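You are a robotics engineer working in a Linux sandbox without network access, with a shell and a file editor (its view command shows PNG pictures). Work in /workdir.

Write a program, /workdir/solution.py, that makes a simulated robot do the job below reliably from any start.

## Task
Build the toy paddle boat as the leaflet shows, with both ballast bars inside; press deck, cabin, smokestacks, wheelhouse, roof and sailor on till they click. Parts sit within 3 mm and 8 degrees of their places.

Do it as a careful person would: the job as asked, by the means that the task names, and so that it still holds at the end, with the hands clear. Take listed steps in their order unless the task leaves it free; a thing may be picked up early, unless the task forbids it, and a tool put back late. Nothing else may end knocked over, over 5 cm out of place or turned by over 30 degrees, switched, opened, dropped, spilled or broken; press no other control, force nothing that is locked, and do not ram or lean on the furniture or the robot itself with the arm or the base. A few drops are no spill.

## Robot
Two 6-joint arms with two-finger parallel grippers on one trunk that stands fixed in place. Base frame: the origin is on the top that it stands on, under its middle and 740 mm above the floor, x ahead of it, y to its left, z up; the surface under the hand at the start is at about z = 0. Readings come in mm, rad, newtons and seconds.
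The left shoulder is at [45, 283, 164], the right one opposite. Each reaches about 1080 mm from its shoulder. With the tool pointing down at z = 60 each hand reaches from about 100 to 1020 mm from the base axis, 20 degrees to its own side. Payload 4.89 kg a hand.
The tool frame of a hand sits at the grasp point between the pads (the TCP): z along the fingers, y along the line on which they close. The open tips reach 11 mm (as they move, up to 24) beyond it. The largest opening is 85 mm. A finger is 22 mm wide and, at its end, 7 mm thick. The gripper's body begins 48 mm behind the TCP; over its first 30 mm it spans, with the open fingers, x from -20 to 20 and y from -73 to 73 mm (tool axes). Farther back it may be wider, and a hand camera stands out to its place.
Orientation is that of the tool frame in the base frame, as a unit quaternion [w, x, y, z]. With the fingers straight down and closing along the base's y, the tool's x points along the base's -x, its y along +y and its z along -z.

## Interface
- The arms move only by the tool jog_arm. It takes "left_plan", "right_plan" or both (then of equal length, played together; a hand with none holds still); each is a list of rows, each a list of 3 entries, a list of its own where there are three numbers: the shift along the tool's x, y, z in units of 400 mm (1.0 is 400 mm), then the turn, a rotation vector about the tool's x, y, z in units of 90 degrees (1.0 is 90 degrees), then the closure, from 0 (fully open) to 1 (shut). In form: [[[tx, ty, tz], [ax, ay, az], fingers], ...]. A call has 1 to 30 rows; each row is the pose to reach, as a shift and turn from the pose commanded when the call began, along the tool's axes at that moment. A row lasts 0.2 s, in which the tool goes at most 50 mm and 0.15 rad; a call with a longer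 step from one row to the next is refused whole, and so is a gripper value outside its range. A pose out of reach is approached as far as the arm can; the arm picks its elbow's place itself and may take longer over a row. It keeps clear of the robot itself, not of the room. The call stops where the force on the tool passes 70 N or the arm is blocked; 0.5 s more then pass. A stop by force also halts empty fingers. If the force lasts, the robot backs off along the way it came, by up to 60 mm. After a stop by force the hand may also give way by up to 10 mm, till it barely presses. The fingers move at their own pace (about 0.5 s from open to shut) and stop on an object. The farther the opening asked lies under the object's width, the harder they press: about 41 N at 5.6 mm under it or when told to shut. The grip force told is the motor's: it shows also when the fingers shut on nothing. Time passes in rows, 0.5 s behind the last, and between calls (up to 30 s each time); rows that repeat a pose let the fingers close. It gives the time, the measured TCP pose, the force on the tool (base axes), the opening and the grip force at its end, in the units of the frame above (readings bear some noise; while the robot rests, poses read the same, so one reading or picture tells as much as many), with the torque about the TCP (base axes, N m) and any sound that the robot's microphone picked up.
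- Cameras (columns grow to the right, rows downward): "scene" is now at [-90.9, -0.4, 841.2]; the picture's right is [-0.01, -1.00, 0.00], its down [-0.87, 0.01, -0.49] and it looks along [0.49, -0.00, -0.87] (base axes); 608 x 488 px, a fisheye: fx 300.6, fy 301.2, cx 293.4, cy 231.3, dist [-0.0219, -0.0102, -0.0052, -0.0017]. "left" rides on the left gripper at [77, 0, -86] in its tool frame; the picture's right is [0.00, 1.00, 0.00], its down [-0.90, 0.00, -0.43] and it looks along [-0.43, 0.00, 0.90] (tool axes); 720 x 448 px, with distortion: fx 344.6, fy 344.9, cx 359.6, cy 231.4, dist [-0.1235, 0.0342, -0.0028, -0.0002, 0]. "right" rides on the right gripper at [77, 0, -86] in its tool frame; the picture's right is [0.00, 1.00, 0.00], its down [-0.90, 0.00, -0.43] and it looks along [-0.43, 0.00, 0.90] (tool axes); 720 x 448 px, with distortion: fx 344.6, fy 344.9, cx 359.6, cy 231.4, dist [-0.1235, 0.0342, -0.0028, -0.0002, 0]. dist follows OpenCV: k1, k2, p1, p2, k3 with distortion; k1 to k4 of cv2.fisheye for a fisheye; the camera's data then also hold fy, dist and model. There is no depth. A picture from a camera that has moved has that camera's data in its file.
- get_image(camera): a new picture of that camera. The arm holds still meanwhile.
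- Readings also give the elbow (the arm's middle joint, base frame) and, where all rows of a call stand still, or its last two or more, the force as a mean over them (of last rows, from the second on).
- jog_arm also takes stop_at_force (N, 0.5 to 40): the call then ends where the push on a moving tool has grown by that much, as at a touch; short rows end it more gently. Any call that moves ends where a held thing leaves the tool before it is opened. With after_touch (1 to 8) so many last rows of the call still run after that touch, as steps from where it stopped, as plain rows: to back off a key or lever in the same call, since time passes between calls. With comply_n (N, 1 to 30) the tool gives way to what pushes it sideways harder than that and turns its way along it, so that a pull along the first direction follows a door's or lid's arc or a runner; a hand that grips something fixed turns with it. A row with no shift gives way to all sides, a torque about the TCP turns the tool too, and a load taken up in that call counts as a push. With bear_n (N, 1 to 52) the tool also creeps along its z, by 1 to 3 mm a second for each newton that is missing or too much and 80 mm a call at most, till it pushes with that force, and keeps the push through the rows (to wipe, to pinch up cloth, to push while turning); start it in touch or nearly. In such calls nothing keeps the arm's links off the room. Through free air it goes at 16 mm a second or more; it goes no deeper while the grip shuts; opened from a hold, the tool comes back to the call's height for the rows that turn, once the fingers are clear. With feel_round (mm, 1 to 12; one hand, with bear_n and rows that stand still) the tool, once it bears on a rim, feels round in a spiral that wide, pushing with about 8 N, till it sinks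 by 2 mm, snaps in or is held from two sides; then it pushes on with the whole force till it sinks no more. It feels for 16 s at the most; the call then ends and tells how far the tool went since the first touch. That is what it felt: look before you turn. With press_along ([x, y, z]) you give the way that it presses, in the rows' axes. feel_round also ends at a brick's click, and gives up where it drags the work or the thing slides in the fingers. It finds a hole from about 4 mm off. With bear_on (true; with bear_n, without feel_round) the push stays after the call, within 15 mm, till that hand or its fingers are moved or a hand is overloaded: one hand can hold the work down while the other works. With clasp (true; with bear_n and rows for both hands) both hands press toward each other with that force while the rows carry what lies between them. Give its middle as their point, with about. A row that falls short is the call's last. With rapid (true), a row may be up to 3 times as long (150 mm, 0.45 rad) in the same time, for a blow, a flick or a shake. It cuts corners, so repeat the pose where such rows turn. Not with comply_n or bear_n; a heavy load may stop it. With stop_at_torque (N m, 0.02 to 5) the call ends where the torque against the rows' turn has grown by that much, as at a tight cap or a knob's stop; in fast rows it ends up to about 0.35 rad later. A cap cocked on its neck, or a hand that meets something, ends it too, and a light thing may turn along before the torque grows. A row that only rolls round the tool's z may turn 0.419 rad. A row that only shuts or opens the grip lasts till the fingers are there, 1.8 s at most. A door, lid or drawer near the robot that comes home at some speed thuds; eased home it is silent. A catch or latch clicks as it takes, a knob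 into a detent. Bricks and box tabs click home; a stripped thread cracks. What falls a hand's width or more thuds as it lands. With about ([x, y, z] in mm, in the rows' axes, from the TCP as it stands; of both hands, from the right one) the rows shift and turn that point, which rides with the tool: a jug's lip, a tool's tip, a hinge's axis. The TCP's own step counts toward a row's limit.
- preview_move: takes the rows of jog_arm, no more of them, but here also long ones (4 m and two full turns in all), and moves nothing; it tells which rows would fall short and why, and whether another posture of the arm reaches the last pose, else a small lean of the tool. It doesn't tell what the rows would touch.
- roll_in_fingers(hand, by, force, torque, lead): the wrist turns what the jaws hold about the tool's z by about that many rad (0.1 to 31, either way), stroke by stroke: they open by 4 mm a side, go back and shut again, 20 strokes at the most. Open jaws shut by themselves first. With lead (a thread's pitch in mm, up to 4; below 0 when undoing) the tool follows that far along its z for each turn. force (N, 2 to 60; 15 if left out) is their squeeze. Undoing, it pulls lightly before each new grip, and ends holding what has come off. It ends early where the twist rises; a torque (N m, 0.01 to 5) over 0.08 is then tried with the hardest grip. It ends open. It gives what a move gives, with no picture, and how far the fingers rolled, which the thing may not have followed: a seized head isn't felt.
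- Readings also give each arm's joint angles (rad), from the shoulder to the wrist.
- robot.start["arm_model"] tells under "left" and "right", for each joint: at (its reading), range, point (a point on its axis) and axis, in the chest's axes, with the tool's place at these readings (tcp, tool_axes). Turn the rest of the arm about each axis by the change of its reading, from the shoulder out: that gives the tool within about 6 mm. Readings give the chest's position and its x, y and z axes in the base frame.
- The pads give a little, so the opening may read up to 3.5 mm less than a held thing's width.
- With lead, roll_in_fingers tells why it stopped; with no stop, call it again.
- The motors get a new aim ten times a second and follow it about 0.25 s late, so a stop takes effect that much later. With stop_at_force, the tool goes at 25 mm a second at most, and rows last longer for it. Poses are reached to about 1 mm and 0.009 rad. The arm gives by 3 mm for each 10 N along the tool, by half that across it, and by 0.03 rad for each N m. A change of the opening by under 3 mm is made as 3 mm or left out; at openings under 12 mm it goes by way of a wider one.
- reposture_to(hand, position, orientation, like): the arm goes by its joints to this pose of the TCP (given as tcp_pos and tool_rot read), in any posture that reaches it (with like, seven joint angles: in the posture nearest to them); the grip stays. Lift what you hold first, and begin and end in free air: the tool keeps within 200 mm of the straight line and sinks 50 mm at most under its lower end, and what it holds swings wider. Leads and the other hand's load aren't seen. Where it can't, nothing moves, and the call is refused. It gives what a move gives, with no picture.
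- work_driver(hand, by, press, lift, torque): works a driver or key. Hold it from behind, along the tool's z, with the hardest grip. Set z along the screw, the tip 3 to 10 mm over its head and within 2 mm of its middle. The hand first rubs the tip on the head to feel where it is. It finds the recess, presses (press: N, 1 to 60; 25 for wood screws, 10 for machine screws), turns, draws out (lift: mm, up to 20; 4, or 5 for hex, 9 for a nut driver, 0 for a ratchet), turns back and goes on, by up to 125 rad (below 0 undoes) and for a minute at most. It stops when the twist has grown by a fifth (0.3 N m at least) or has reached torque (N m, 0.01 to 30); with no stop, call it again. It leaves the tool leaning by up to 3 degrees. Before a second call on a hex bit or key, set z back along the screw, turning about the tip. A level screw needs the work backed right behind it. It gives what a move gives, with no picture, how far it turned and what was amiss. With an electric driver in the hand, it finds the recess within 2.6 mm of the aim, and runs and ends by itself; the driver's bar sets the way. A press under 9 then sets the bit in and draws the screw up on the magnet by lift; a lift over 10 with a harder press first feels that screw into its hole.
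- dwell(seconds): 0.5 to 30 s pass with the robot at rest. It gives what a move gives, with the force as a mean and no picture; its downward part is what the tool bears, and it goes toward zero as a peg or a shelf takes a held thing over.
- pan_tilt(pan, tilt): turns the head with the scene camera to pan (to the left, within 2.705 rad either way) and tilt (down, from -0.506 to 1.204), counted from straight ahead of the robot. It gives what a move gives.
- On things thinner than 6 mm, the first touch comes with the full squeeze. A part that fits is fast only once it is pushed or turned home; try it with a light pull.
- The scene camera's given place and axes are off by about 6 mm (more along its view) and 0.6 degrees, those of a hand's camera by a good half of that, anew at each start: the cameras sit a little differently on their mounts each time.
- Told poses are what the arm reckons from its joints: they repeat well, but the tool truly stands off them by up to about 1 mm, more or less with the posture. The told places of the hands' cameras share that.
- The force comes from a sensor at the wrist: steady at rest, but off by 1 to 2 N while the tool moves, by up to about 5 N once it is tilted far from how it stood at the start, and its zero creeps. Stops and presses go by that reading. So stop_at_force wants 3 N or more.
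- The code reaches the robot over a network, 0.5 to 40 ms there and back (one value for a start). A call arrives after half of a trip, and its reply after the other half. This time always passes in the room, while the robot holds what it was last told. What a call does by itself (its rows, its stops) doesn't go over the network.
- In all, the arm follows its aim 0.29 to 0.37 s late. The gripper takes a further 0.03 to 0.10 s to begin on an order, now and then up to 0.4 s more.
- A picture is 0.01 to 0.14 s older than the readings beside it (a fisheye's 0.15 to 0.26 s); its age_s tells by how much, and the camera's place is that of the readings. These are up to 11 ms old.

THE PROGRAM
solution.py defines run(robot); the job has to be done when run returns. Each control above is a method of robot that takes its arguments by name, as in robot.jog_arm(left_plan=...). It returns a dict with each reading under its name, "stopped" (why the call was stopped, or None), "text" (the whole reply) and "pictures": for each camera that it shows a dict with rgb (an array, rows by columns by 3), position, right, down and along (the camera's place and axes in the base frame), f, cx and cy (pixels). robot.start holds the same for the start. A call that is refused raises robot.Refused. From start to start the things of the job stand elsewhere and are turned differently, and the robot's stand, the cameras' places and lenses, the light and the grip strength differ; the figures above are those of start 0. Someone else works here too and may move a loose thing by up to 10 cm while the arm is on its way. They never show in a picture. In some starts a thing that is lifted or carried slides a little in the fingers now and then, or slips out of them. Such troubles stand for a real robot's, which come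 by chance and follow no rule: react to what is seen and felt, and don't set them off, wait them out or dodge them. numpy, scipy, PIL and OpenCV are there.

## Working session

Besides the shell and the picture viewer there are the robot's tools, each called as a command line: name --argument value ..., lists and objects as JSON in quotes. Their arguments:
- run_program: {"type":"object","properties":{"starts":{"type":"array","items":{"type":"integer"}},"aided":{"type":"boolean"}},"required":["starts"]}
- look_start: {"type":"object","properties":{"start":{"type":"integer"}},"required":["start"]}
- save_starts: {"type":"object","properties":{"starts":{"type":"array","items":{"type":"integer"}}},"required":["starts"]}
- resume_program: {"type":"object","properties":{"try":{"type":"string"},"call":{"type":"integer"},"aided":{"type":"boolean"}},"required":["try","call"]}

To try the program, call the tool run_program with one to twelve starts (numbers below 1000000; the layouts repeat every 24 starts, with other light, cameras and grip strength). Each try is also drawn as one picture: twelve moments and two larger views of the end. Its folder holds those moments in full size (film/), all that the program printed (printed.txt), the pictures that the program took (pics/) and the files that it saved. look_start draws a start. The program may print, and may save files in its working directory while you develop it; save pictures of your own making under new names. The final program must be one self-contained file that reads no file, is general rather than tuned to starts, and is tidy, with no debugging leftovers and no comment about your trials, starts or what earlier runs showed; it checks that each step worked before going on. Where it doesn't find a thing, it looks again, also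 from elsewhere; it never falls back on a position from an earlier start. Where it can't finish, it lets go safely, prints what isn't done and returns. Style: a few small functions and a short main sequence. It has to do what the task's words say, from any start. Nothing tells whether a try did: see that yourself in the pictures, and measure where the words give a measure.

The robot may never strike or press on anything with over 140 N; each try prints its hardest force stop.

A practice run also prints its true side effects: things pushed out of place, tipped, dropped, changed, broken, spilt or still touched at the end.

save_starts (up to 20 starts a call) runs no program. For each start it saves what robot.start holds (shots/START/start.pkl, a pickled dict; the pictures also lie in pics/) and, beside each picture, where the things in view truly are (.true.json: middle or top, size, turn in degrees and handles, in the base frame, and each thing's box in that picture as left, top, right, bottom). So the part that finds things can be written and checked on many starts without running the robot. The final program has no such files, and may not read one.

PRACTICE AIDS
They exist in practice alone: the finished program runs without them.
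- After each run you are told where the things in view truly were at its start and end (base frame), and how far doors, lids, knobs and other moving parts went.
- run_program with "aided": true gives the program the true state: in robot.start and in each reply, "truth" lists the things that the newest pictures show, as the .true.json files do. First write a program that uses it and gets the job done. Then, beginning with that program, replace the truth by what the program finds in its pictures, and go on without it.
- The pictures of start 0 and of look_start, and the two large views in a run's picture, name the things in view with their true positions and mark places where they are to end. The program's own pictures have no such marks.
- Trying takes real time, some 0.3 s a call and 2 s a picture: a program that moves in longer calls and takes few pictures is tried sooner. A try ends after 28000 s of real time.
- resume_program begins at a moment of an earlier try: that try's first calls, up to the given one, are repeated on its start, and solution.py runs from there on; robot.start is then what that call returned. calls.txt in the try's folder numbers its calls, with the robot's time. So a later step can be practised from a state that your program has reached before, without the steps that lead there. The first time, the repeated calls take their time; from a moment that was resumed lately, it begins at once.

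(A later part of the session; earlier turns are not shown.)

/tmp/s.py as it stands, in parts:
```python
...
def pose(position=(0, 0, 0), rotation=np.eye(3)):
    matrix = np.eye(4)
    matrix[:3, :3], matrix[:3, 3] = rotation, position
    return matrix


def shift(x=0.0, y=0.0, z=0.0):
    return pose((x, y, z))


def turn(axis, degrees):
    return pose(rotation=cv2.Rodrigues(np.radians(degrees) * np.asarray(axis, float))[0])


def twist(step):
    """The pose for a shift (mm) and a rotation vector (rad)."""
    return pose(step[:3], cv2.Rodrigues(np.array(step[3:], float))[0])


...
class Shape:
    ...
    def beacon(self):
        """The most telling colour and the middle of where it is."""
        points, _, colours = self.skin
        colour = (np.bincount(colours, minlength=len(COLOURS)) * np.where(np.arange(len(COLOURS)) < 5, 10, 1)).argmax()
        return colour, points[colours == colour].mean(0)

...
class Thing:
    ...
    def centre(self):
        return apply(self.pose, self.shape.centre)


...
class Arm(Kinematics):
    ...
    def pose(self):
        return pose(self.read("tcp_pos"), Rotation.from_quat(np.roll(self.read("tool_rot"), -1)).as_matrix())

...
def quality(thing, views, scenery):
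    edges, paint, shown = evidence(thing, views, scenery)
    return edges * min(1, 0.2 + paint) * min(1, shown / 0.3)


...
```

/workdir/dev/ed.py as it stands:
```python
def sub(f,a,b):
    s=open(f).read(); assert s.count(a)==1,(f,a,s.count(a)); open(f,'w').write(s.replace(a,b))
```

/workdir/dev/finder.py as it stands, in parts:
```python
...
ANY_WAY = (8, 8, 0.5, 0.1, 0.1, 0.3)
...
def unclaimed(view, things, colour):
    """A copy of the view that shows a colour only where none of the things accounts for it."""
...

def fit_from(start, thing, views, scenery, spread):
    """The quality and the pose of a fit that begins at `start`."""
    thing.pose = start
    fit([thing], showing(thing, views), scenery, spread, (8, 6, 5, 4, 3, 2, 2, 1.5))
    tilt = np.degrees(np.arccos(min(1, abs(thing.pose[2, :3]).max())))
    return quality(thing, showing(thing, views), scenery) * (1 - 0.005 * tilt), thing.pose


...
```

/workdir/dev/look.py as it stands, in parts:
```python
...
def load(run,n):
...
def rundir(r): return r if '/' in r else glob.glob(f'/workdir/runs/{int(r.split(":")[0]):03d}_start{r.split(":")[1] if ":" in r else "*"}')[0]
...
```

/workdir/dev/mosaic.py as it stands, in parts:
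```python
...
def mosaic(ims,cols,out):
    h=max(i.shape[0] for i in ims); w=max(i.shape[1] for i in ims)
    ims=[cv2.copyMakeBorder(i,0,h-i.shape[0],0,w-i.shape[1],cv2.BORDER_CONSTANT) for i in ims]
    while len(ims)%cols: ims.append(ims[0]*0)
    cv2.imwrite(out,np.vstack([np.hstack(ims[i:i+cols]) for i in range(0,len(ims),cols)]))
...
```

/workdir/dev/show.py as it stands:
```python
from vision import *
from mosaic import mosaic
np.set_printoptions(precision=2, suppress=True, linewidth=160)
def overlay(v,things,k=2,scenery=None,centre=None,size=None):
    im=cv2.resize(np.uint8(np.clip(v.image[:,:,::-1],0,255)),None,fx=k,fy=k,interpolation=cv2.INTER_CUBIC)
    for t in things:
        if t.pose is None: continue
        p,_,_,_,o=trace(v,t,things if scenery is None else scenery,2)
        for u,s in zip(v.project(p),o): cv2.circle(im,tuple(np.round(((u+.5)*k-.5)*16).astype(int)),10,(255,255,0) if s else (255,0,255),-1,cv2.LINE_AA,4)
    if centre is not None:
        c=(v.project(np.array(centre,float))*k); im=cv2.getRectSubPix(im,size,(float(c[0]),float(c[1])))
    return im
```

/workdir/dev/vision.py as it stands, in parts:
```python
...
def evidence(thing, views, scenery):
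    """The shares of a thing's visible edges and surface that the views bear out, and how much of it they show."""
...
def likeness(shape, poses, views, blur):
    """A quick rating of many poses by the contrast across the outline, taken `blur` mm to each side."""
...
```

```bash
cd /workdir && cat dev/geo.py dev/look.py dev/base.py; dev/lg 22:38 | tail -n +25 | cut -c1-170 | head -60
```

```text
import copy
import itertools
from functools import cache, cached_property

import cv2
import numpy as np
from numpy.linalg import inv
from scipy.optimize import least_squares
from scipy.spatial import cKDTree
from scipy.spatial.transform import Rotation

# ---------------------------------------------------------------- geometry
# Lengths are in mm; poses are 4 x 4 matrices.

X, Y, Z = np.eye(3)


def pose(position=(0, 0, 0), rotation=np.eye(3)):
    matrix = np.eye(4)
    matrix[:3, :3], matrix[:3, 3] = rotation, position
    return matrix


def shift(x=0.0, y=0.0, z=0.0):
    return pose((x, y, z))


def turn(axis, degrees):
    return pose(rotation=cv2.Rodrigues(np.radians(degrees) * np.asarray(axis, float))[0])


def twist(step):
    """The pose for a shift (mm) and a rotation vector (rad)."""
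    return pose(step[:3], cv2.Rodrigues(np.array(step[3:], float))[0])


def untwist(matrix):
    return np.r_[matrix[:3, 3], Rotation.from_matrix(matrix[:3, :3]).as_rotvec()]


def apply(matrix, points):
    return np.asarray(points, float) @ matrix[:3, :3].T + matrix[:3, 3]


def norm(vectors):
    return np.linalg.norm(vectors, axis=-1)


def unit(vectors):
    return vectors / (norm(vectors)[..., None] + 1e-12)


def angle(a, b):
    return np.degrees(np.arccos(np.clip(unit(a) @ unit(b), -1, 1)))


def heading(matrix):
    return np.degrees(np.arctan2(matrix[1, 0], matrix[0, 0]))


def first(option):
    return option[0]


def cheapest(bounds, rate):
    """The least of the (cost, option) pairs rate(k), whose costs are at least bounds[k]."""
    best = np.inf, None
    for k in np.argsort(bounds):
        if bounds[k] >= best[0]:
            break
        best = min(best, rate(k), key=first)
    return best


def circle(radius, x=0.0, y=0.0, corners=24):
    a = np.arange(corners) * 2 * np.pi / corners
    return np.c_[x + radius * np.cos(a), y + radius * np.sin(a)]


def rectangle(half_x, half_y, x=0.0, y=0.0, radius=0.0):
    arc = np.radians([0, 22.5, 45, 67.5, 90] if radius else [0])
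    return np.vstack([np.c_[x + sx * (half_x - radius) + radius * np.cos(arc + k * np.pi / 2),
                            y + sy * (half_y - radius) + radius * np.sin(arc + k * np.pi / 2)]
                      for k, (sx, sy) in enumerate([(1, 1), (-1, 1), (-1, -1), (1, -1)])])


def loft(colour, *levels, at=np.eye(4)):
    """A solid skinned over (outline, height[, colour from here on]) levels."""
    rings, colours = [], []
    for outline, height, *paint in levels:
        colour = paint[0] if paint else colour
        rings.append(apply(at, np.c_[outline, np.full(len(outline), height)]))
        colours.append(colour)
    return np.array(rings), colours


def prism(colour, outline, bottom, top, at=np.eye(4)):
    return loft(colour, (outline, bottom), (outline, top), at=at)


def lathe(colour, *profile, x=0.0, y=0.0, at=np.eye(4)):
    return loft(colour, *[(circle(r, x, y), *rest) for r, *rest in profile], at=at)


class Shape:
    """Triangles, edges and surface points of a set of lofts. Of a `shiny` one, pictures only show the top reliably."""

    def __init__(self, *lofts, shiny=False):
        self.shiny = shiny
        triangles, paints, edges, sides, colours = [], [], [], [], []
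        for rings, paint in lofts:
            ahead = np.roll(rings, -1, 1)
            up = unit(np.cross(rings[0], ahead[0]).sum(0))
            walls = unit(np.cross(ahead[1:] - rings[:-1], rings[1:] - ahead[:-1]))
            faces = np.concatenate([walls[:1] * 0 - up, walls, walls[:1] * 0 + up])
            tint = [COLOURS.index(c) for c in paint[:1] + paint]
            count = rings.shape[1]
            for k in range(len(rings)):
                edges.append(np.stack([rings[k], ahead[k]], 1))
                sides.append(np.stack([faces[k], faces[k + 1]], 1))
                colours += [tint[k:k + 2]] * count
            for k in range(len(walls)):
                edges.append(np.stack([rings[k], rings[k + 1]], 1))
                sides.append(np.stack([walls[k], np.roll(walls[k], 1, 0)], 1))
                colours += [[tint[k + 1]] * 2] * count
                triangles += [np.stack([rings[k], ahead[k], ahead[k + 1]], 1),
                              np.stack([rings[k], ahead[k + 1], rings[k + 1]], 1)]
                paints += [tint[k + 1]] * 2 * count
            for cap, colour in ((rings[0][::-1], tint[0]), (rings[-1], tint[-1])):
                triangles.append(np.stack([cap[2:] * 0 + cap[0], cap[1:-1], cap[2:]], 1))
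                paints += [colour] * (count - 2)
        self.triangles, self.paints = np.vstack(triangles), np.array(paints)
        self.edges, self.sides, self.colours = np.vstack(edges), np.vstack(sides), np.array(colours)
        self.corners = np.vstack([rings.reshape(-1, 3) for rings, _ in lofts])
        self.centre = (self.corners.min(0) + self.corners.max(0)) / 2
        self.radius = norm(self.corners - self.centre).max()
        self.painted = self.colours[:, 0] != self.colours[:, 1]
        self.creased = (self.sides[:, 0] * self.sides[:, 1]).sum(1) < 0.8
        self.edge_of, self.edge_points = self.sample_edges(spacing=1.2 + self.radius / 40)

    @cached_property
    def skin(self):
        return self.surface(spacing=1 + self.radius / 20)

    @cached_property
    def beacon(self):
        """The most telling colour and the middle of where it is."""
        points, _, colours = self.skin
        colour = (np.bincount(colours, minlength=len(COLOURS)) * np.where(np.arange(len(COLOURS)) < 5, 10, 1)).argmax()
        return colour, points[colours == colour].mean(0)

    @cached_property
    def cloud(self):
        """Points that stand for the shape as an obstacle, without the plate of the board."""
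        points, _, colours = self.surface(spacing=3.5)
        rims = self.edge_points[(self.creased & (self.colours[:, 0] != COLOURS.index("board")))[self.edge_of]]
        return np.vstack([points[colours != COLOURS.index("board")], rims])

    def sample_edges(self, spacing):
        lengths = norm(self.edges[:, 1] - self.edges[:, 0])
        counts = np.maximum(1, np.round(lengths / spacing)).astype(int)
        along = np.concatenate([(np.arange(n) + 0.5) / n for n in counts])[:, None]
        edge_of = np.repeat(np.arange(len(counts)), counts)
        return edge_of, self.edges[edge_of, 0] * (1 - along) + self.edges[edge_of, 1] * along

    def surface(self, spacing):
        """Points about `spacing` apart on the surface, with their normals and colours."""
        a, b, c = self.triangles.transpose(1, 0, 2)
        normals = np.cross(b - a, c - a)
        share = np.cumsum(norm(normals)) / 2 / spacing ** 2
        steps = np.arange(int(share[-1])) + 0.5
        which = np.searchsorted(share, steps)
        u, v = np.sqrt(steps * 0.7548777 % 1)[:, None], (steps * 0.5698403 % 1)[:, None]
        points = a[which] * (1 - u) + b[which] * u * (1 - v) + c[which] * u * v
        return points, unit(normals[which]), self.paints[which]


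COLOURS = ["red", "yellow", "orange", "green", "blue", "white", "black", "steel", "wood", "board"]
"""look.py RUN n n n ...: overlays of the believed world on pictures"""
from show import *
from plan import *
import pickle,sys,glob
@cache
def mean_lens(run,cam):
    L=[]
    for f in sorted(glob.glob(run+'/v_*.pkl'))[:60]:
        p=pickle.load(open(f,'rb')); r=p['read']
        if p['cam']==cam: L.append(inv(pose(r[cam+'_tcp_pos'],Rotation.from_quat(np.roll(r[cam+'_tool_rot'],-1)).as_matrix()))@camera_pose(p))
    L=np.array(L[:5]); return pose(L[:,:3,3].mean(0),Rotation.from_matrix(L[:,:3,:3]).mean().as_matrix())
def load(run,n):
    p=pickle.load(open(f'{run}/v_{n:03d}.pkl','rb')); w=p['world']; cam=p['cam']
    things=[Thing('board',BOARD),Thing('leaflet',LEAFLET),Thing('hull',HULL),*kit()]
    for t,P in zip(things,w['poses']): t.pose=P
    for t,s in zip(things[3:],w['seats']): t.seat=s
    if cam=='scene': v=View(p,camera_pose(p))
    else:
        r=p['read']; tool=pose(r[cam+'_tcp_pos'],Rotation.from_quat(np.roll(r[cam+'_tool_rot'],-1)).as_matrix())
        hand=[prism("black", rectangle(*(high - low)[:2] / 2, *(high + low)[:2] / 2), low[2], high[2], at=tool) for low, high in gripper_boxes(r[cam+"_grip_width"]) + [[-0.5], [0.5]]]
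        v=View(p,tool@(w['lenses'][cam] if 'lenses' in w else mean_lens(run,cam)),w['mounts'][cam],Shape(*hand).triangles); v.tool=tool; v.balance(things[0])
    v.p=p; v.load=[things[3+k] for k in w['load']]
    return v,things
def rundir(r): return r if '/' in r else glob.glob(f'/workdir/runs/{int(r.split(":")[0]):03d}_start{r.split(":")[1] if ":" in r else "*"}')[0]
if __name__=='__main__':
    run=rundir(sys.argv[1]); ims=[]
    for a in sys.argv[2:]:
        n,*f=a.split(':'); v,things=load(run,int(n)); known=[t for t in things if t.pose is not None]
        if f:
            t=things[int(f[0])+3]; k=3 if t.shape.radius<35 else 2 if t.shape.radius<60 else 1
            im=overlay(v,[t],k,known,t.centre(),(450,400))
        else: im=overlay(v,[t for t in known if t.name not in('leaflet',) and v.inside(v.project(t.centre())) and apply(inv(v.pose),t.centre())[2]>30],1,known)
        cv2.putText(im,n,(5,20),0,0.7,(0,0,255),2); ims.append(im)
    mosaic(ims,4 if f else 2,'/workdir/v/a.png')
import numpy as np, cv2, pickle, os
from scipy.spatial.transform import Rotation as Rot
np.set_printoptions(precision=2, suppress=True, linewidth=160)
def qmat(q): return Rot.from_quat([q[1],q[2],q[3],q[0]]).as_matrix()
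def rz(a): return Rot.from_euler('z',a,degrees=True).as_matrix()
def ry(a): return Rot.from_euler('y',a,degrees=True).as_matrix()
def rx(a): return Rot.from_euler('x',a,degrees=True).as_matrix()
DOWN=np.diag([-1.,1,-1])
class Bot:
    def __init__(s,robot):
        s.r=robot; s.last=robot.start; s.grip={'left':0.,'right':0.}; s.n=0
    def pose(s,h): return np.array(s.last[h+'_tcp_pos']), qmat(s.last[h+'_tool_rot'])
    def move(s,h,p,R=None,g=None,step=45,astep=0.14,hold=0,**kw):
        p0,R0=s.pose(h)
        if R is None: R=R0
        if g is not None: s.grip[h]=g
        d=R0.T@(np.array(p,float)-p0); rv=Rot.from_matrix(R0.T@R).as_rotvec()
        n=int(max(1,np.ceil(np.linalg.norm(d)/step),np.ceil(np.linalg.norm(rv)/astep)))
        if n+hold>30:
            f=25/n
            s.move(h,p0+R0@d*f,R0@Rot.from_rotvec(rv*f).as_matrix(),step=step,astep=astep,**kw)
            return s.move(h,p,R,step=step,astep=astep,hold=hold,**kw)
        rows=[[list(d*min(k,n)/n/400),list(rv*min(k,n)/n/(np.pi/2)),s.grip[h]] for k in range(1,n+1+hold)]
        s.last=s.r.jog_arm(**{h+'_plan':rows},**kw)
        if s.last['stopped']: print('STOPPED',s.last['stopped'])
        return s.last
    def shot(s,c,name=None):
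        r=s.r.get_image(camera=c)
        s.n+=1
        pickle.dump(r,open(f'shot_{s.n:03d}_{name or c}.pkl','wb'))
        return r
#34 left calib [ 1.05 -2.06 -2.86 5.2 5. 1.54] [559.57 -67.71 9. ] 89.82
#37 P9 left view [559.17 -68.07 9.07] [0.74 1. 0.93]
#37  rms [0.19 0.17 0.2 ]
#37 left calib [ 0.17 -3.11 -3.22 1.48 8.01 0.07] [559.62 -67.65 9. ] 90.06
#41 P10 left view [560.13 -67.51 8.7 ] [0.69 0.99 0.95]
#41  rms [0.22 0.17 0.22 0.35]
#41 left calib [ 0.04 -3.36 -3.48 0.55 8.25 -0.08] [559.74 -67.58 9. ] 90.07
#44 P11 left view [559.76 -67.84 9.12] [0.71 0.99 0.95]
#44  rms [0.23 0.19 0.2 0.4 0.24]
#44 left calib [ 0.23 -3.39 -3.44 0.51 7.59 0.13] [559.74 -67.62 9. ] 90.07
#44  rms [0.08 0.14 0.15 0.22 0.19]
#53 P12 P13 P14 survey deck 0.75 ERR [-0.8 -1.4 -0.3] yaw 0.1
#53 survey cabin 0.54 ERR [-0.6 0.3 -3.5] yaw 0.5
#53 survey paddle wheel 0.64 ERR [-0.4 0.9 0.1]
#53 survey wheelhouse 0.7 ERR [-0.2 -0.7 -0.8] yaw 0.5
#53 survey roof 0.95 ERR [-0.1 -0.9 -0.7] yaw 1.8
#53 survey mast 0.73 ERR [ 0.5 -0.7 0.1]
#53 survey sailor 0.83 ERR [-0.1 -0.6 -1.1]
#53 survey smokestack 0.92 ERR [ 0.2 -0.3 -1. ]
#53 survey smokestack 0.86 ERR [ 2.4 -0.5 -7.2]
#53 survey life ring 0.76 ERR [-1. -1.2 1.5]
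#53 survey ballast bar 1.0 ERR [-1. -0.9 -0.4]
#53 survey ballast bar 0.97 ERR [-0.7 -1.1 0.1]
#60 P15 P16 seated 0 0.75
#60 examine ballast bar 0.75 ERR [-0.5 -1. 0. ] seat None
#60 plan ballast bar 28.0 28.0
#67 P17 hover ballast bar [1. 1. 1.] [0.21 0.74 0. ] ERR [-0.3 -0.3 0. ]
#70 closed [0.18 0.48 0.43] 14.0
 #73 [186s] jog_arm r19 t=191 [ 657.2 -226.4 91.3] F=[-0.3 -0.5 -0.1] w=5.2 g=0.0 stopped in row 5 (right hand): the held thing left the tool
#73 SETBACK the ballast bar slipped out of the fingers
#80 P18 P19 search ballast bar 0.97 ERR [ 0.9 -0.7 -1.6]
#86 P20 P21 seated 0 0.88
#86 examine ballast bar 0.88 ERR [ 0.1 -0.9 -0. ] seat None
#86 plan ballast bar 18.7 18.7
#89 P22 hover ballast bar [0.98 0.99 1. ] [-0.14 0.58 -0.03] ERR [-0.1 -0.3 -0. ]
#92 closed [-0.31 0.2 0.54] 14.0
#96 P23 grip ballast bar [0.8 0.44 0.35 0.29 0.22] [0.12 0.27 0.08] ERR [ 0.1 -0.4 -0.1]
#96  boat [ 0.14 -0.74 0.06 -0.01 0. -0.11] [0.69 0.99 0.38] ERR [ 0.4 0.2 -0.1] yaw 0.0
#100 P24 grip ballast bar [0.91 0.53 0.39 0.32 0.2 ] [ 0.02 -0. 0. ] ERR [ 0. -1.2 0.2]
#100  boat [-0.06 -0.16 -0.15 -0.02 -0.01 0.02] [0.65 0.99 0.32] ERR [ 0.6 0.2 -0.2] yaw 0.0
#103 down [ 0.11 0.06 -0.04]
#111 P25 P26  boat [ 0.09 0.12 0.12 0.03 -0.01 0.02] [0.67 0.98 0.87] ERR [ 0.6 -0.7 -0.1] yaw 0.1
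#111 seated 0.99 0.98
#111 examine ballast bar 0.98 ERR [-0. -0.9 -0.5] seat 0
#117 P27 P28 seated 0 0.8
#117 examine ballast bar 0.8 ERR [ 0.4 -0.1 -0. ] seat None
#117 plan ballast bar 10.6 10.6
#120 P29 hover ballast bar [0.84 0.97 1. ] [-0.28 -0.24 -0.1 ] ERR [ 0.1 -0.4 -0.1]
#123 closed [-0.3 0.26 -0.16] 14.0
 #126 [294s] jog_arm r9 t=296 [ 570.3 -111.2 106. ] F=[ 0. -0.1 0.4] w=4.4 g=0.1 stopped in row 7 (right hand): the held thing left the tool
#126 SETBACK the ballast bar slipped out of the fingers
#133 P30 P31 search ballast bar 0.72 ERR [1. 1.1 0.5]
#139 P32 P33  boat [ 0.05 0.19 0.01 -0.05 0.04 0.01] [0.65 0.99 0.79] ERR [ 0.4 -0.6 -0.1] yaw 0.1
#139 seated 0 0.47
#139 examine ballast bar 0.47 ERR [ 1.5 -1.5 -9.5] seat None
#139 plan ballast bar inf inf
#139 SETBACK no hand can take the ballast bar
#147 P34 P35 search ballast bar 0.44 ERR [ 1.7 -3.4 -11.9]
#153 P36 P37  boat [-0.01 -0.22 -0.01 0.01 0. -0.01] [0.65 0.99 0.83] ERR [ 0.6 -0.6 -0.1] yaw 0.1
#153 seated 0 0.36
```

```bash
cd /workdir/dev && python look.py 22:38 30:1 31:1 32:1 33:1 && grep -c . /workdir/runs/022_start38/log.txt
```

```text
Traceback (most recent call last):
  File "/workdir/dev/look.py", line 31, in <module>
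    im=overlay(v,[t],k,known,t.centre(),(450,400))
                             ~~~~~~~~^^
  File "/workdir/dev/parts.py", line 77, in centre
    return apply(self.pose, self.shape.centre)
  File "/workdir/dev/geo.py", line 42, in apply
    return np.asarray(points, float) @ matrix[:3, :3].T + matrix[:3, 3]
                                       ~~~~~~^^^^^^^^
TypeError: 'NoneType' object is not subscriptable
```

View /workdir/v/a.png

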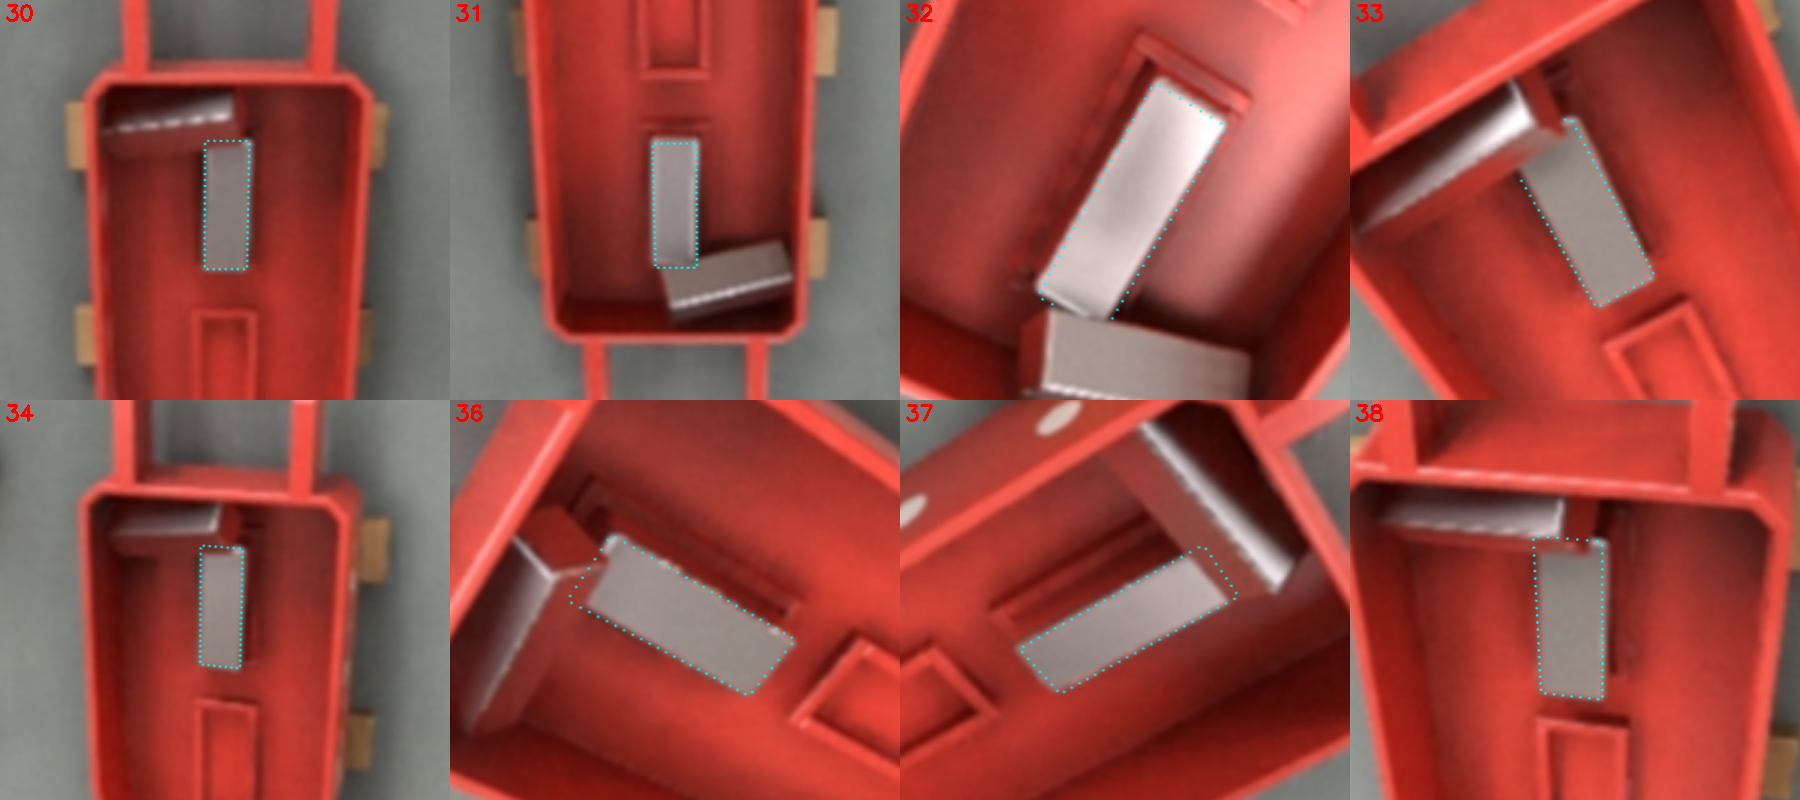

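```bash
cd /workdir/dev && python - <<'E'
from ed import sub
sub('finder.py','''def fit_from(start, thing,''','''def tumbles(part, views, count=24):
    """Likely poses, at any angle, of a part that has come to lie about where it is thought to be."""
    random, size, inner = np.random.default_rng(0), part.shape.radius, pose(-part.shape.centre)
    frames = np.array([pose(part.centre(), turned) for turned in Rotation.random(count * 8, 0).as_matrix()])
    for noise in (0.3, 0.25, 0.2, 0.15, 0.1, 0.07, 0.05):
        steps = random.normal(0, noise, (len(frames), 2400 // len(frames), 6)) * np.repeat([size, 1], 3)
        steps[:, 0] = 0
        tried = frames[:, None] @ np.array([[twist(step) for step in row] for row in steps])
        ratings = np.array([likeness(part.shape, row @ inner, views, 1 + noise * size / 4) for row in tried])
        kept = np.argsort(-ratings.max(1))[:max(count, len(frames) * 2 // 3)]
        frames = tried[kept, ratings[kept].argmax(1)]
    return list(frames @ inner)


def fit_from(start, thing,''')
E
cat > t_tumble.py <<'E'
from look import *
import time
np.set_printoptions(precision=2,suppress=True,linewidth=200)
run=rundir(sys.argv[1]); idx=int(sys.argv[2]); ims=[]
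for pair in sys.argv[3:]:
    ns=[int(x) for x in pair.split(',')]
    L=[load(run,n) for n in ns]; views=[v for v,_ in L]; things=L[-1][1]; part=things[3+idx]
    T=[t for t in views[0].p['truth'] if part.name.split()[-1] in t['name']]
    print([(t['name'],t['centre']) for t in T])
    others=[t for t in things if t is not part and t.pose is not None]
    vs=[unclaimed(v,others,part.shape.beacon[0]) for v in views]
    t0=time.time(); starts=tumbles(part,vs); t1=time.time()
    R=sorted([fit_from(s,part,vs,others,ANY_WAY) for s in starts],key=first,reverse=True)
    print(pair,round(t1-t0,1),round(time.time()-t1,1))
    for r,P in R[:4]:
        part.pose=P; print('  ',round(r,2),part.centre(),P[2,:3],np.array(evidence(part,vs,others)))
    part.pose=R[0][1]
    for v in views: ims.append(overlay(v,[part],3,others,part.centre(),(450,400)))
mosaic(ims,4,'/workdir/v/a.png')
E
OMP_NUM_THREADS=1 python t_tumble.py 22:38 1 32,33 36,37 40,41
```

```text
[('steel ballast bar', [560.0, -116.0, 20.0]), ('steel ballast bar', [576.0, -142.0, 26.0])]
32,33 1.9 1.1
   0.49 [ 577.65 -143.49   16.34] [-0.23  0.95 -0.23] [0.71 0.57 0.99]
   0.49 [ 577.62 -143.49   16.39] [-0.23  0.94 -0.24] [0.7  0.57 0.99]
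   0.49 [ 577.66 -143.48   16.31] [-0.23 -0.95  0.23] [0.71 0.56 0.99]
   0.48 [ 577.64 -143.49   16.32] [ 0.95  0.22 -0.23] [0.71 0.55 1.  ]
[('steel ballast bar', [560.0, -116.0, 20.0]), ('steel ballast bar', [576.0, -142.0, 26.0])]
36,37 1.4 0.8
   0.29 [ 574.8  -157.51   21.34] [-0.39 -0.48  0.79] [0.53 0.47 0.98]
   0.28 [ 570.75 -159.37   24.09] [-0.31  0.48  0.82] [0.47 0.51 1.  ]
   0.27 [ 566.55 -138.45   19.49] [ 0.58  0.05 -0.82] [0.61 0.34 0.88]
   0.25 [ 575.69 -149.9    15.87] [-0.41 -0.02 -0.91] [0.45 0.43 0.9 ]
[('steel ballast bar', [560.0, -116.0, 20.0]), ('steel ballast bar', [576.0, -142.0, 26.0])]
40,41 1.6 0.8
   0.36 [ 574.37 -139.46    8.2 ] [ 0.16 -0.96 -0.23] [0.55 0.51 0.69]
   0.34 [ 574.93 -142.54   23.58] [ 0.57 -0.82 -0.06] [0.65 0.44 1.  ]
   0.34 [ 574.31 -142.69   23.12] [ 0.76 -0.53  0.36] [0.66 0.44 1.  ]
   0.33 [ 569.14 -139.37   15.38] [ 0.92 -0.17 -0.35] [0.55 0.48 0.97]
```

View /workdir/v/a.png

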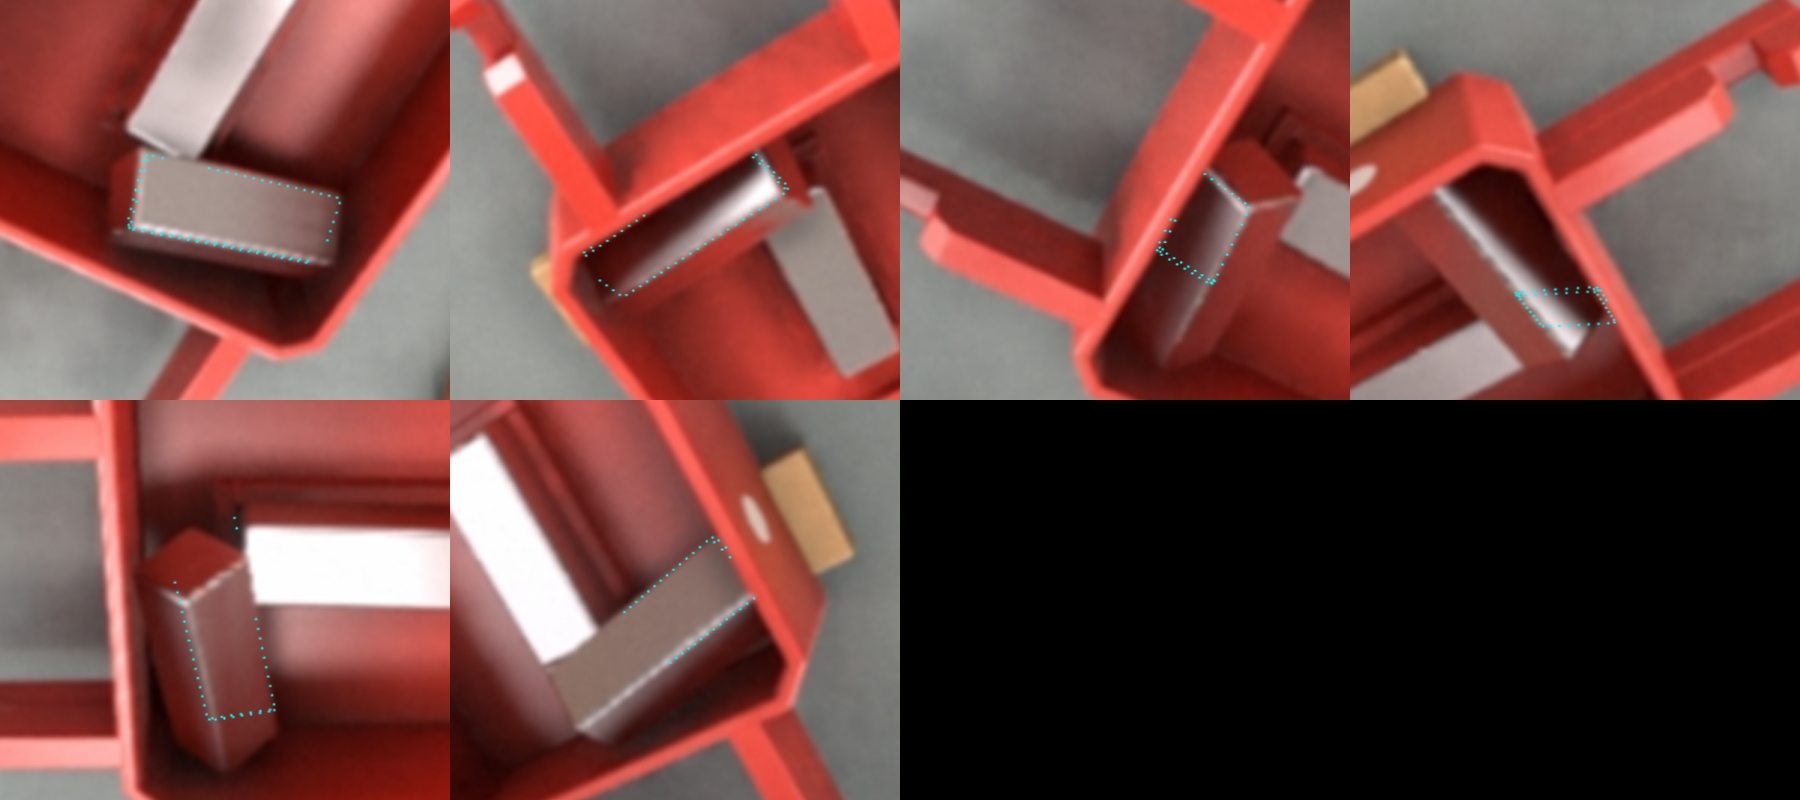

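```bash
cd /workdir/dev && cat > t_tumble.py <<'E'
from look import *
import time
np.set_printoptions(precision=2,suppress=True,linewidth=200)
run=rundir(sys.argv[1]); idx=int(sys.argv[2]); ims=[]
for pair in sys.argv[3:]:
    ns=[int(x) for x in pair.split(',')]
    L=[load(run,n) for n in ns]; views=[v for v,_ in L]; things=L[-1][1]; part=things[3+idx]
    T=[t for t in views[0].p['truth'] if part.name.split()[-1] in t['name']]
    print([(t['name'],t['centre']) for t in T])
    if part.pose is None: part.pose=pose(T[-1]['centre'])@shift(3,-3,-8)@pose(-part.shape.centre)
    others=[t for t in things if t is not part and t.pose is not None]
    if part.shape.shiny:
        part.shape=copy.copy(part.shape); part.shape.shiny=False
        for v in views: v.rates[7]=0.5+0.5*v.rates[7]
    vs=[unclaimed(v,others,part.shape.beacon[0]) for v in views]
    t0=time.time(); starts=tumbles(part,vs); t1=time.time()
    R=sorted([fit_from(s,part,vs,others,ANY_WAY) for s in starts],key=first,reverse=True)
    print(pair,round(t1-t0,1),round(time.time()-t1,1))
    for r,P in R[:4]:
        part.pose=P; print('  ',round(r,2),part.centre(),P[2,:3],np.array(evidence(part,vs,others)))
    part.pose=R[0][1]
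    for v in views: ims.append(overlay(v,[part],3,others,part.centre(),(450,400)))
mosaic(ims,4,'/workdir/v/a.png')
E
OMP_NUM_THREADS=1 python t_tumble.py 22:38 1 32,33 36,37 40,41 30,31
```

```text
[('steel ballast bar', [560.0, -116.0, 20.0]), ('steel ballast bar', [576.0, -142.0, 26.0])]
32,33 2.2 0.9
   0.59 [ 581.6  -142.89   15.4 ] [-0.25  0.93 -0.26] [0.7  0.74 0.9 ]
   0.59 [ 580.96 -142.99   15.59] [ 0.25 -0.94 -0.23] [0.71 0.72 0.9 ]
   0.58 [ 581.62 -142.88   15.4 ] [-0.93 -0.25 -0.26] [0.71 0.72 0.89]
   0.58 [ 581.55 -142.88   15.39] [ 0.94 -0.25  0.25] [0.7  0.72 0.9 ]
[('steel ballast bar', [560.0, -116.0, 20.0]), ('steel ballast bar', [576.0, -142.0, 26.0])]
36,37 1.9 1.2
   0.45 [ 573.03 -147.06   21.65] [-0.32  0.22 -0.92] [0.58 0.67 0.87]
   0.44 [ 575.26 -144.88   14.03] [-0.21  0.32  0.92] [0.57 0.68 0.66]
   0.41 [ 573.03 -147.52   23.83] [0.15 0.22 0.96] [0.54 0.63 1.  ]
   0.41 [ 575.26 -145.01   14.34] [ 0.21  0.31 -0.93] [0.55 0.63 0.68]
[('steel ballast bar', [560.0, -116.0, 20.0]), ('steel ballast bar', [576.0, -142.0, 26.0])]
40,41 2.0 0.9
   0.42 [ 580.17 -152.47   17.16] [0.14 0.37 0.92] [0.61 0.57 0.79]
   0.4 [ 578.9  -150.67   30.53] [-0.18  0.15  0.97] [0.57 0.56 0.9 ]
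   0.35 [ 581.89 -151.36   23.68] [ 0.16 -0.49  0.86] [0.57 0.53 0.91]
   0.3 [ 564.65 -146.15    5.72] [ 0.43 -0.82 -0.37] [0.4  0.71 0.46]
[('steel ballast bar', [560.0, -116.0, 20.0]), ('steel ballast bar', [576.0, -142.0, 26.0])]
30,31 2.1 1.1
   0.7 [ 574.87 -146.07    5.94] [ 0.97 -0.15  0.18] [0.77 0.77 0.51]
   0.7 [ 575.01 -145.96    5.91] [-0.13 -0.98  0.16] [0.77 0.77 0.53]
   0.69 [ 575.26 -146.17    5.7 ] [0.16 0.97 0.18] [0.77 0.77 0.48]
   0.68 [ 574.75 -145.41    6.48] [-0.04 -0.98  0.18] [0.73 0.79 0.53]
```

View /workdir/v/a.png

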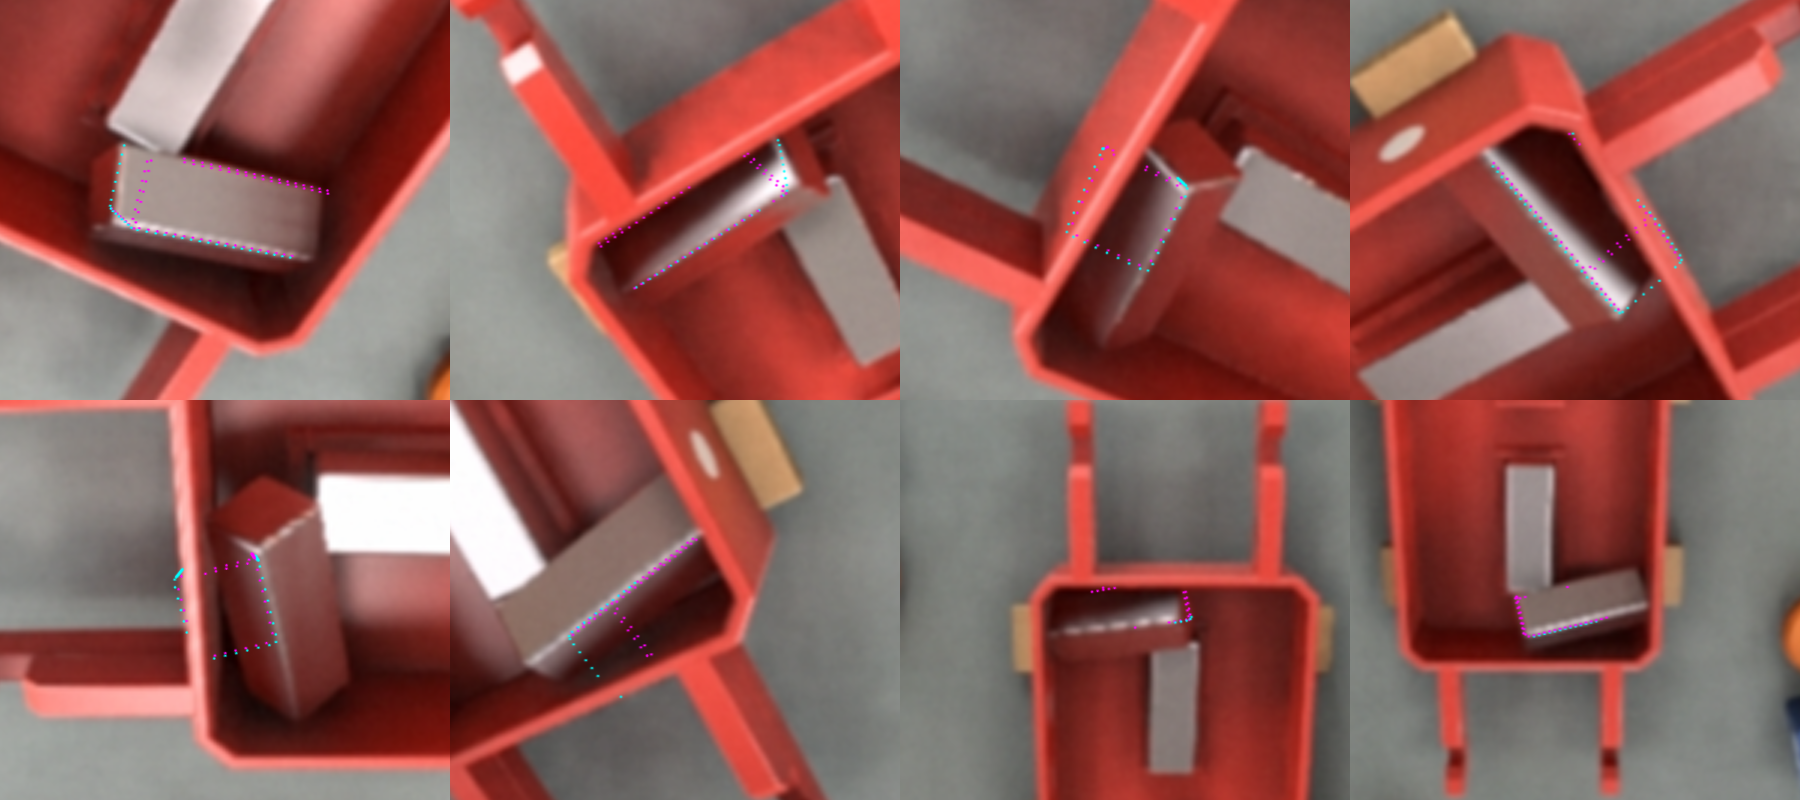

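```bash
cd /workdir/dev && cat > t_tumble2.py <<'E'
from look import *
import time
np.set_printoptions(precision=2,suppress=True,linewidth=200)
run=rundir(sys.argv[1]); idx=int(sys.argv[2]); ims=[]
for pair in sys.argv[3:]:
    ns=[int(x) for x in pair.split(',')]
    L=[load(run,n) for n in ns]; views=[v for v,_ in L]; things=L[-1][1]; part=things[3+idx]
    T=[t for t in views[0].p['truth'] if part.name.split()[-1] in t['name']]
    others=[t for t in things if t is not part and t.pose is not None]
    part.shape=copy.copy(part.shape); part.shape.shiny=False
    for v in views: v.rates[7]=0.5+0.5*v.rates[7]
    R=[]
    for yaw in (-18,-12):
      for pitch in (10,20):
        for roll in range(0,90,10):
            part.pose=pose(T[-1]['centre'])@turn(Z,yaw)@turn(Y,90+pitch)@turn(Z,roll)
            fit([part],views,others,(2,2,2,0.1,0.1,0.1),(6,5,4,3,2,2,1.5)); R.append((quality(part,views,others),part.pose))
    R.sort(key=first,reverse=True)
    for r,P in R[:2]:
        part.pose=P; print(pair,round(r,2),part.centre(),P[2,:3],np.array(evidence(part,views,others)),likeness(part.shape,P[None],views,1.5))
    part.pose=R[0][1]
    for v in views: ims.append(overlay(v,[part],3,others,part.centre(),(450,400)))
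mosaic(ims,4,'/workdir/v/a.png')
E
OMP_NUM_THREADS=1 python t_tumble2.py 22:38 1 32,33 36,37 40,41 30,31
```

```text
32,33 0.4 [ 576.34 -141.07   25.15] [-0.45  0.77 -0.45] [0.43 0.74 1.  ] [0.54]
32,33 0.34 [ 576.46 -142.11   25.62] [-0.61  0.67 -0.42] [0.36 0.75 1.  ] [0.51]
36,37 0.21 [ 575.95 -143.     25.72] [-0.22  0.88 -0.43] [0.27 0.6  0.84] [0.35]
36,37 0.2 [ 575.94 -142.59   25.49] [-0.28  0.85 -0.44] [0.25 0.61 0.83] [0.34]
40,41 0.21 [ 575.35 -141.33   26.08] [-0.46  0.76 -0.45] [0.23 0.68 1.  ] [0.42]
40,41 0.17 [ 574.78 -141.12   26.98] [-0.9   0.23 -0.37] [0.18 0.75 1.  ] [0.35]
30,31 0.44 [ 577.45 -142.02   21.84] [-0.58  0.81 -0.1 ] [0.48 0.72 0.98] [0.52]
30,31 0.44 [ 577.61 -142.62   21.45] [-0.68  0.71 -0.15] [0.48 0.71 0.96] [0.49]
```

View /workdir/v/a.png

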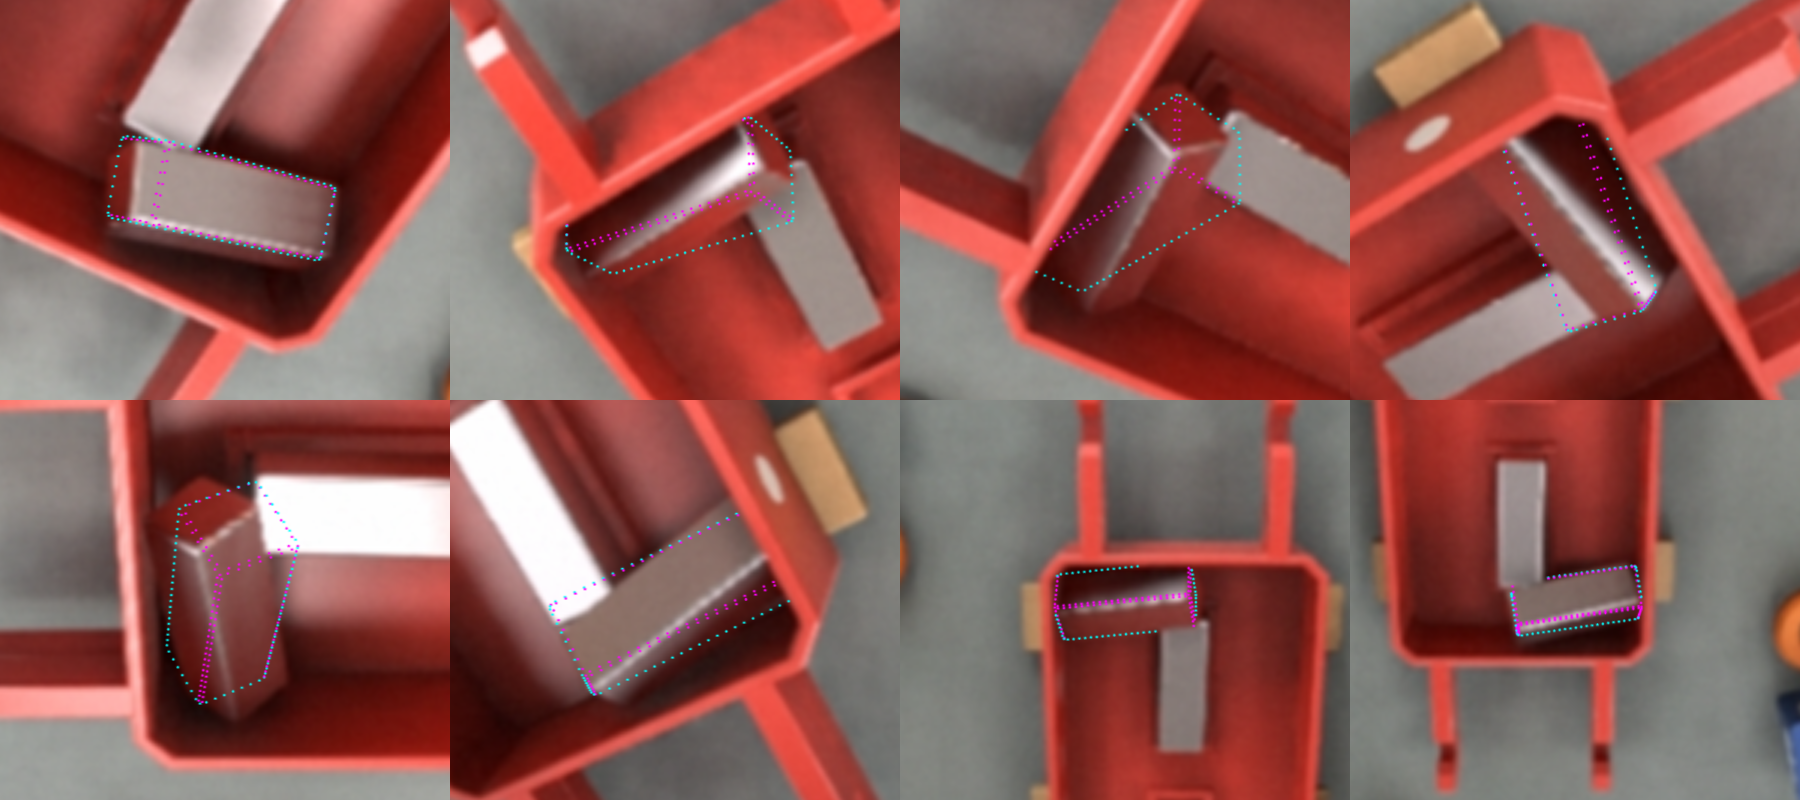

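```bash
cd /workdir/dev && sed -i 's/for yaw in (-18,-12)/for yaw in (4,12,20)/' t_tumble2.py && OMP_NUM_THREADS=1 python t_tumble2.py 22:38 1 32,33 36,37 40,41 30,31
```

```text
32,33 0.55 [ 576.23 -141.78   23.96] [-0.46  0.86 -0.24] [0.62 0.7  1.  ] [0.5]
32,33 0.55 [ 576.21 -142.29   26.19] [-0.65  0.73 -0.24] [0.63 0.67 1.  ] [0.45]
36,37 0.43 [ 576.77 -142.18   26.11] [-0.68  0.69 -0.23] [0.55 0.57 0.95] [0.33]
36,37 0.42 [ 576.87 -142.32   26.31] [-0.68  0.71 -0.21] [0.55 0.57 0.94] [0.33]
40,41 0.53 [ 576.43 -142.46   25.86] [-0.66  0.71 -0.23] [0.62 0.66 1.  ] [0.44]
40,41 0.52 [ 576.46 -142.43   25.82] [-0.6   0.76 -0.23] [0.61 0.65 1.  ] [0.44]
30,31 0.54 [ 577.45 -140.46   22.73] [-0.35  0.94 -0.01] [0.59 0.72 1.  ] [0.59]
30,31 0.54 [ 577.69 -139.81   24.44] [-0.36  0.93  0.04] [0.58 0.72 1.  ] [0.57]
```

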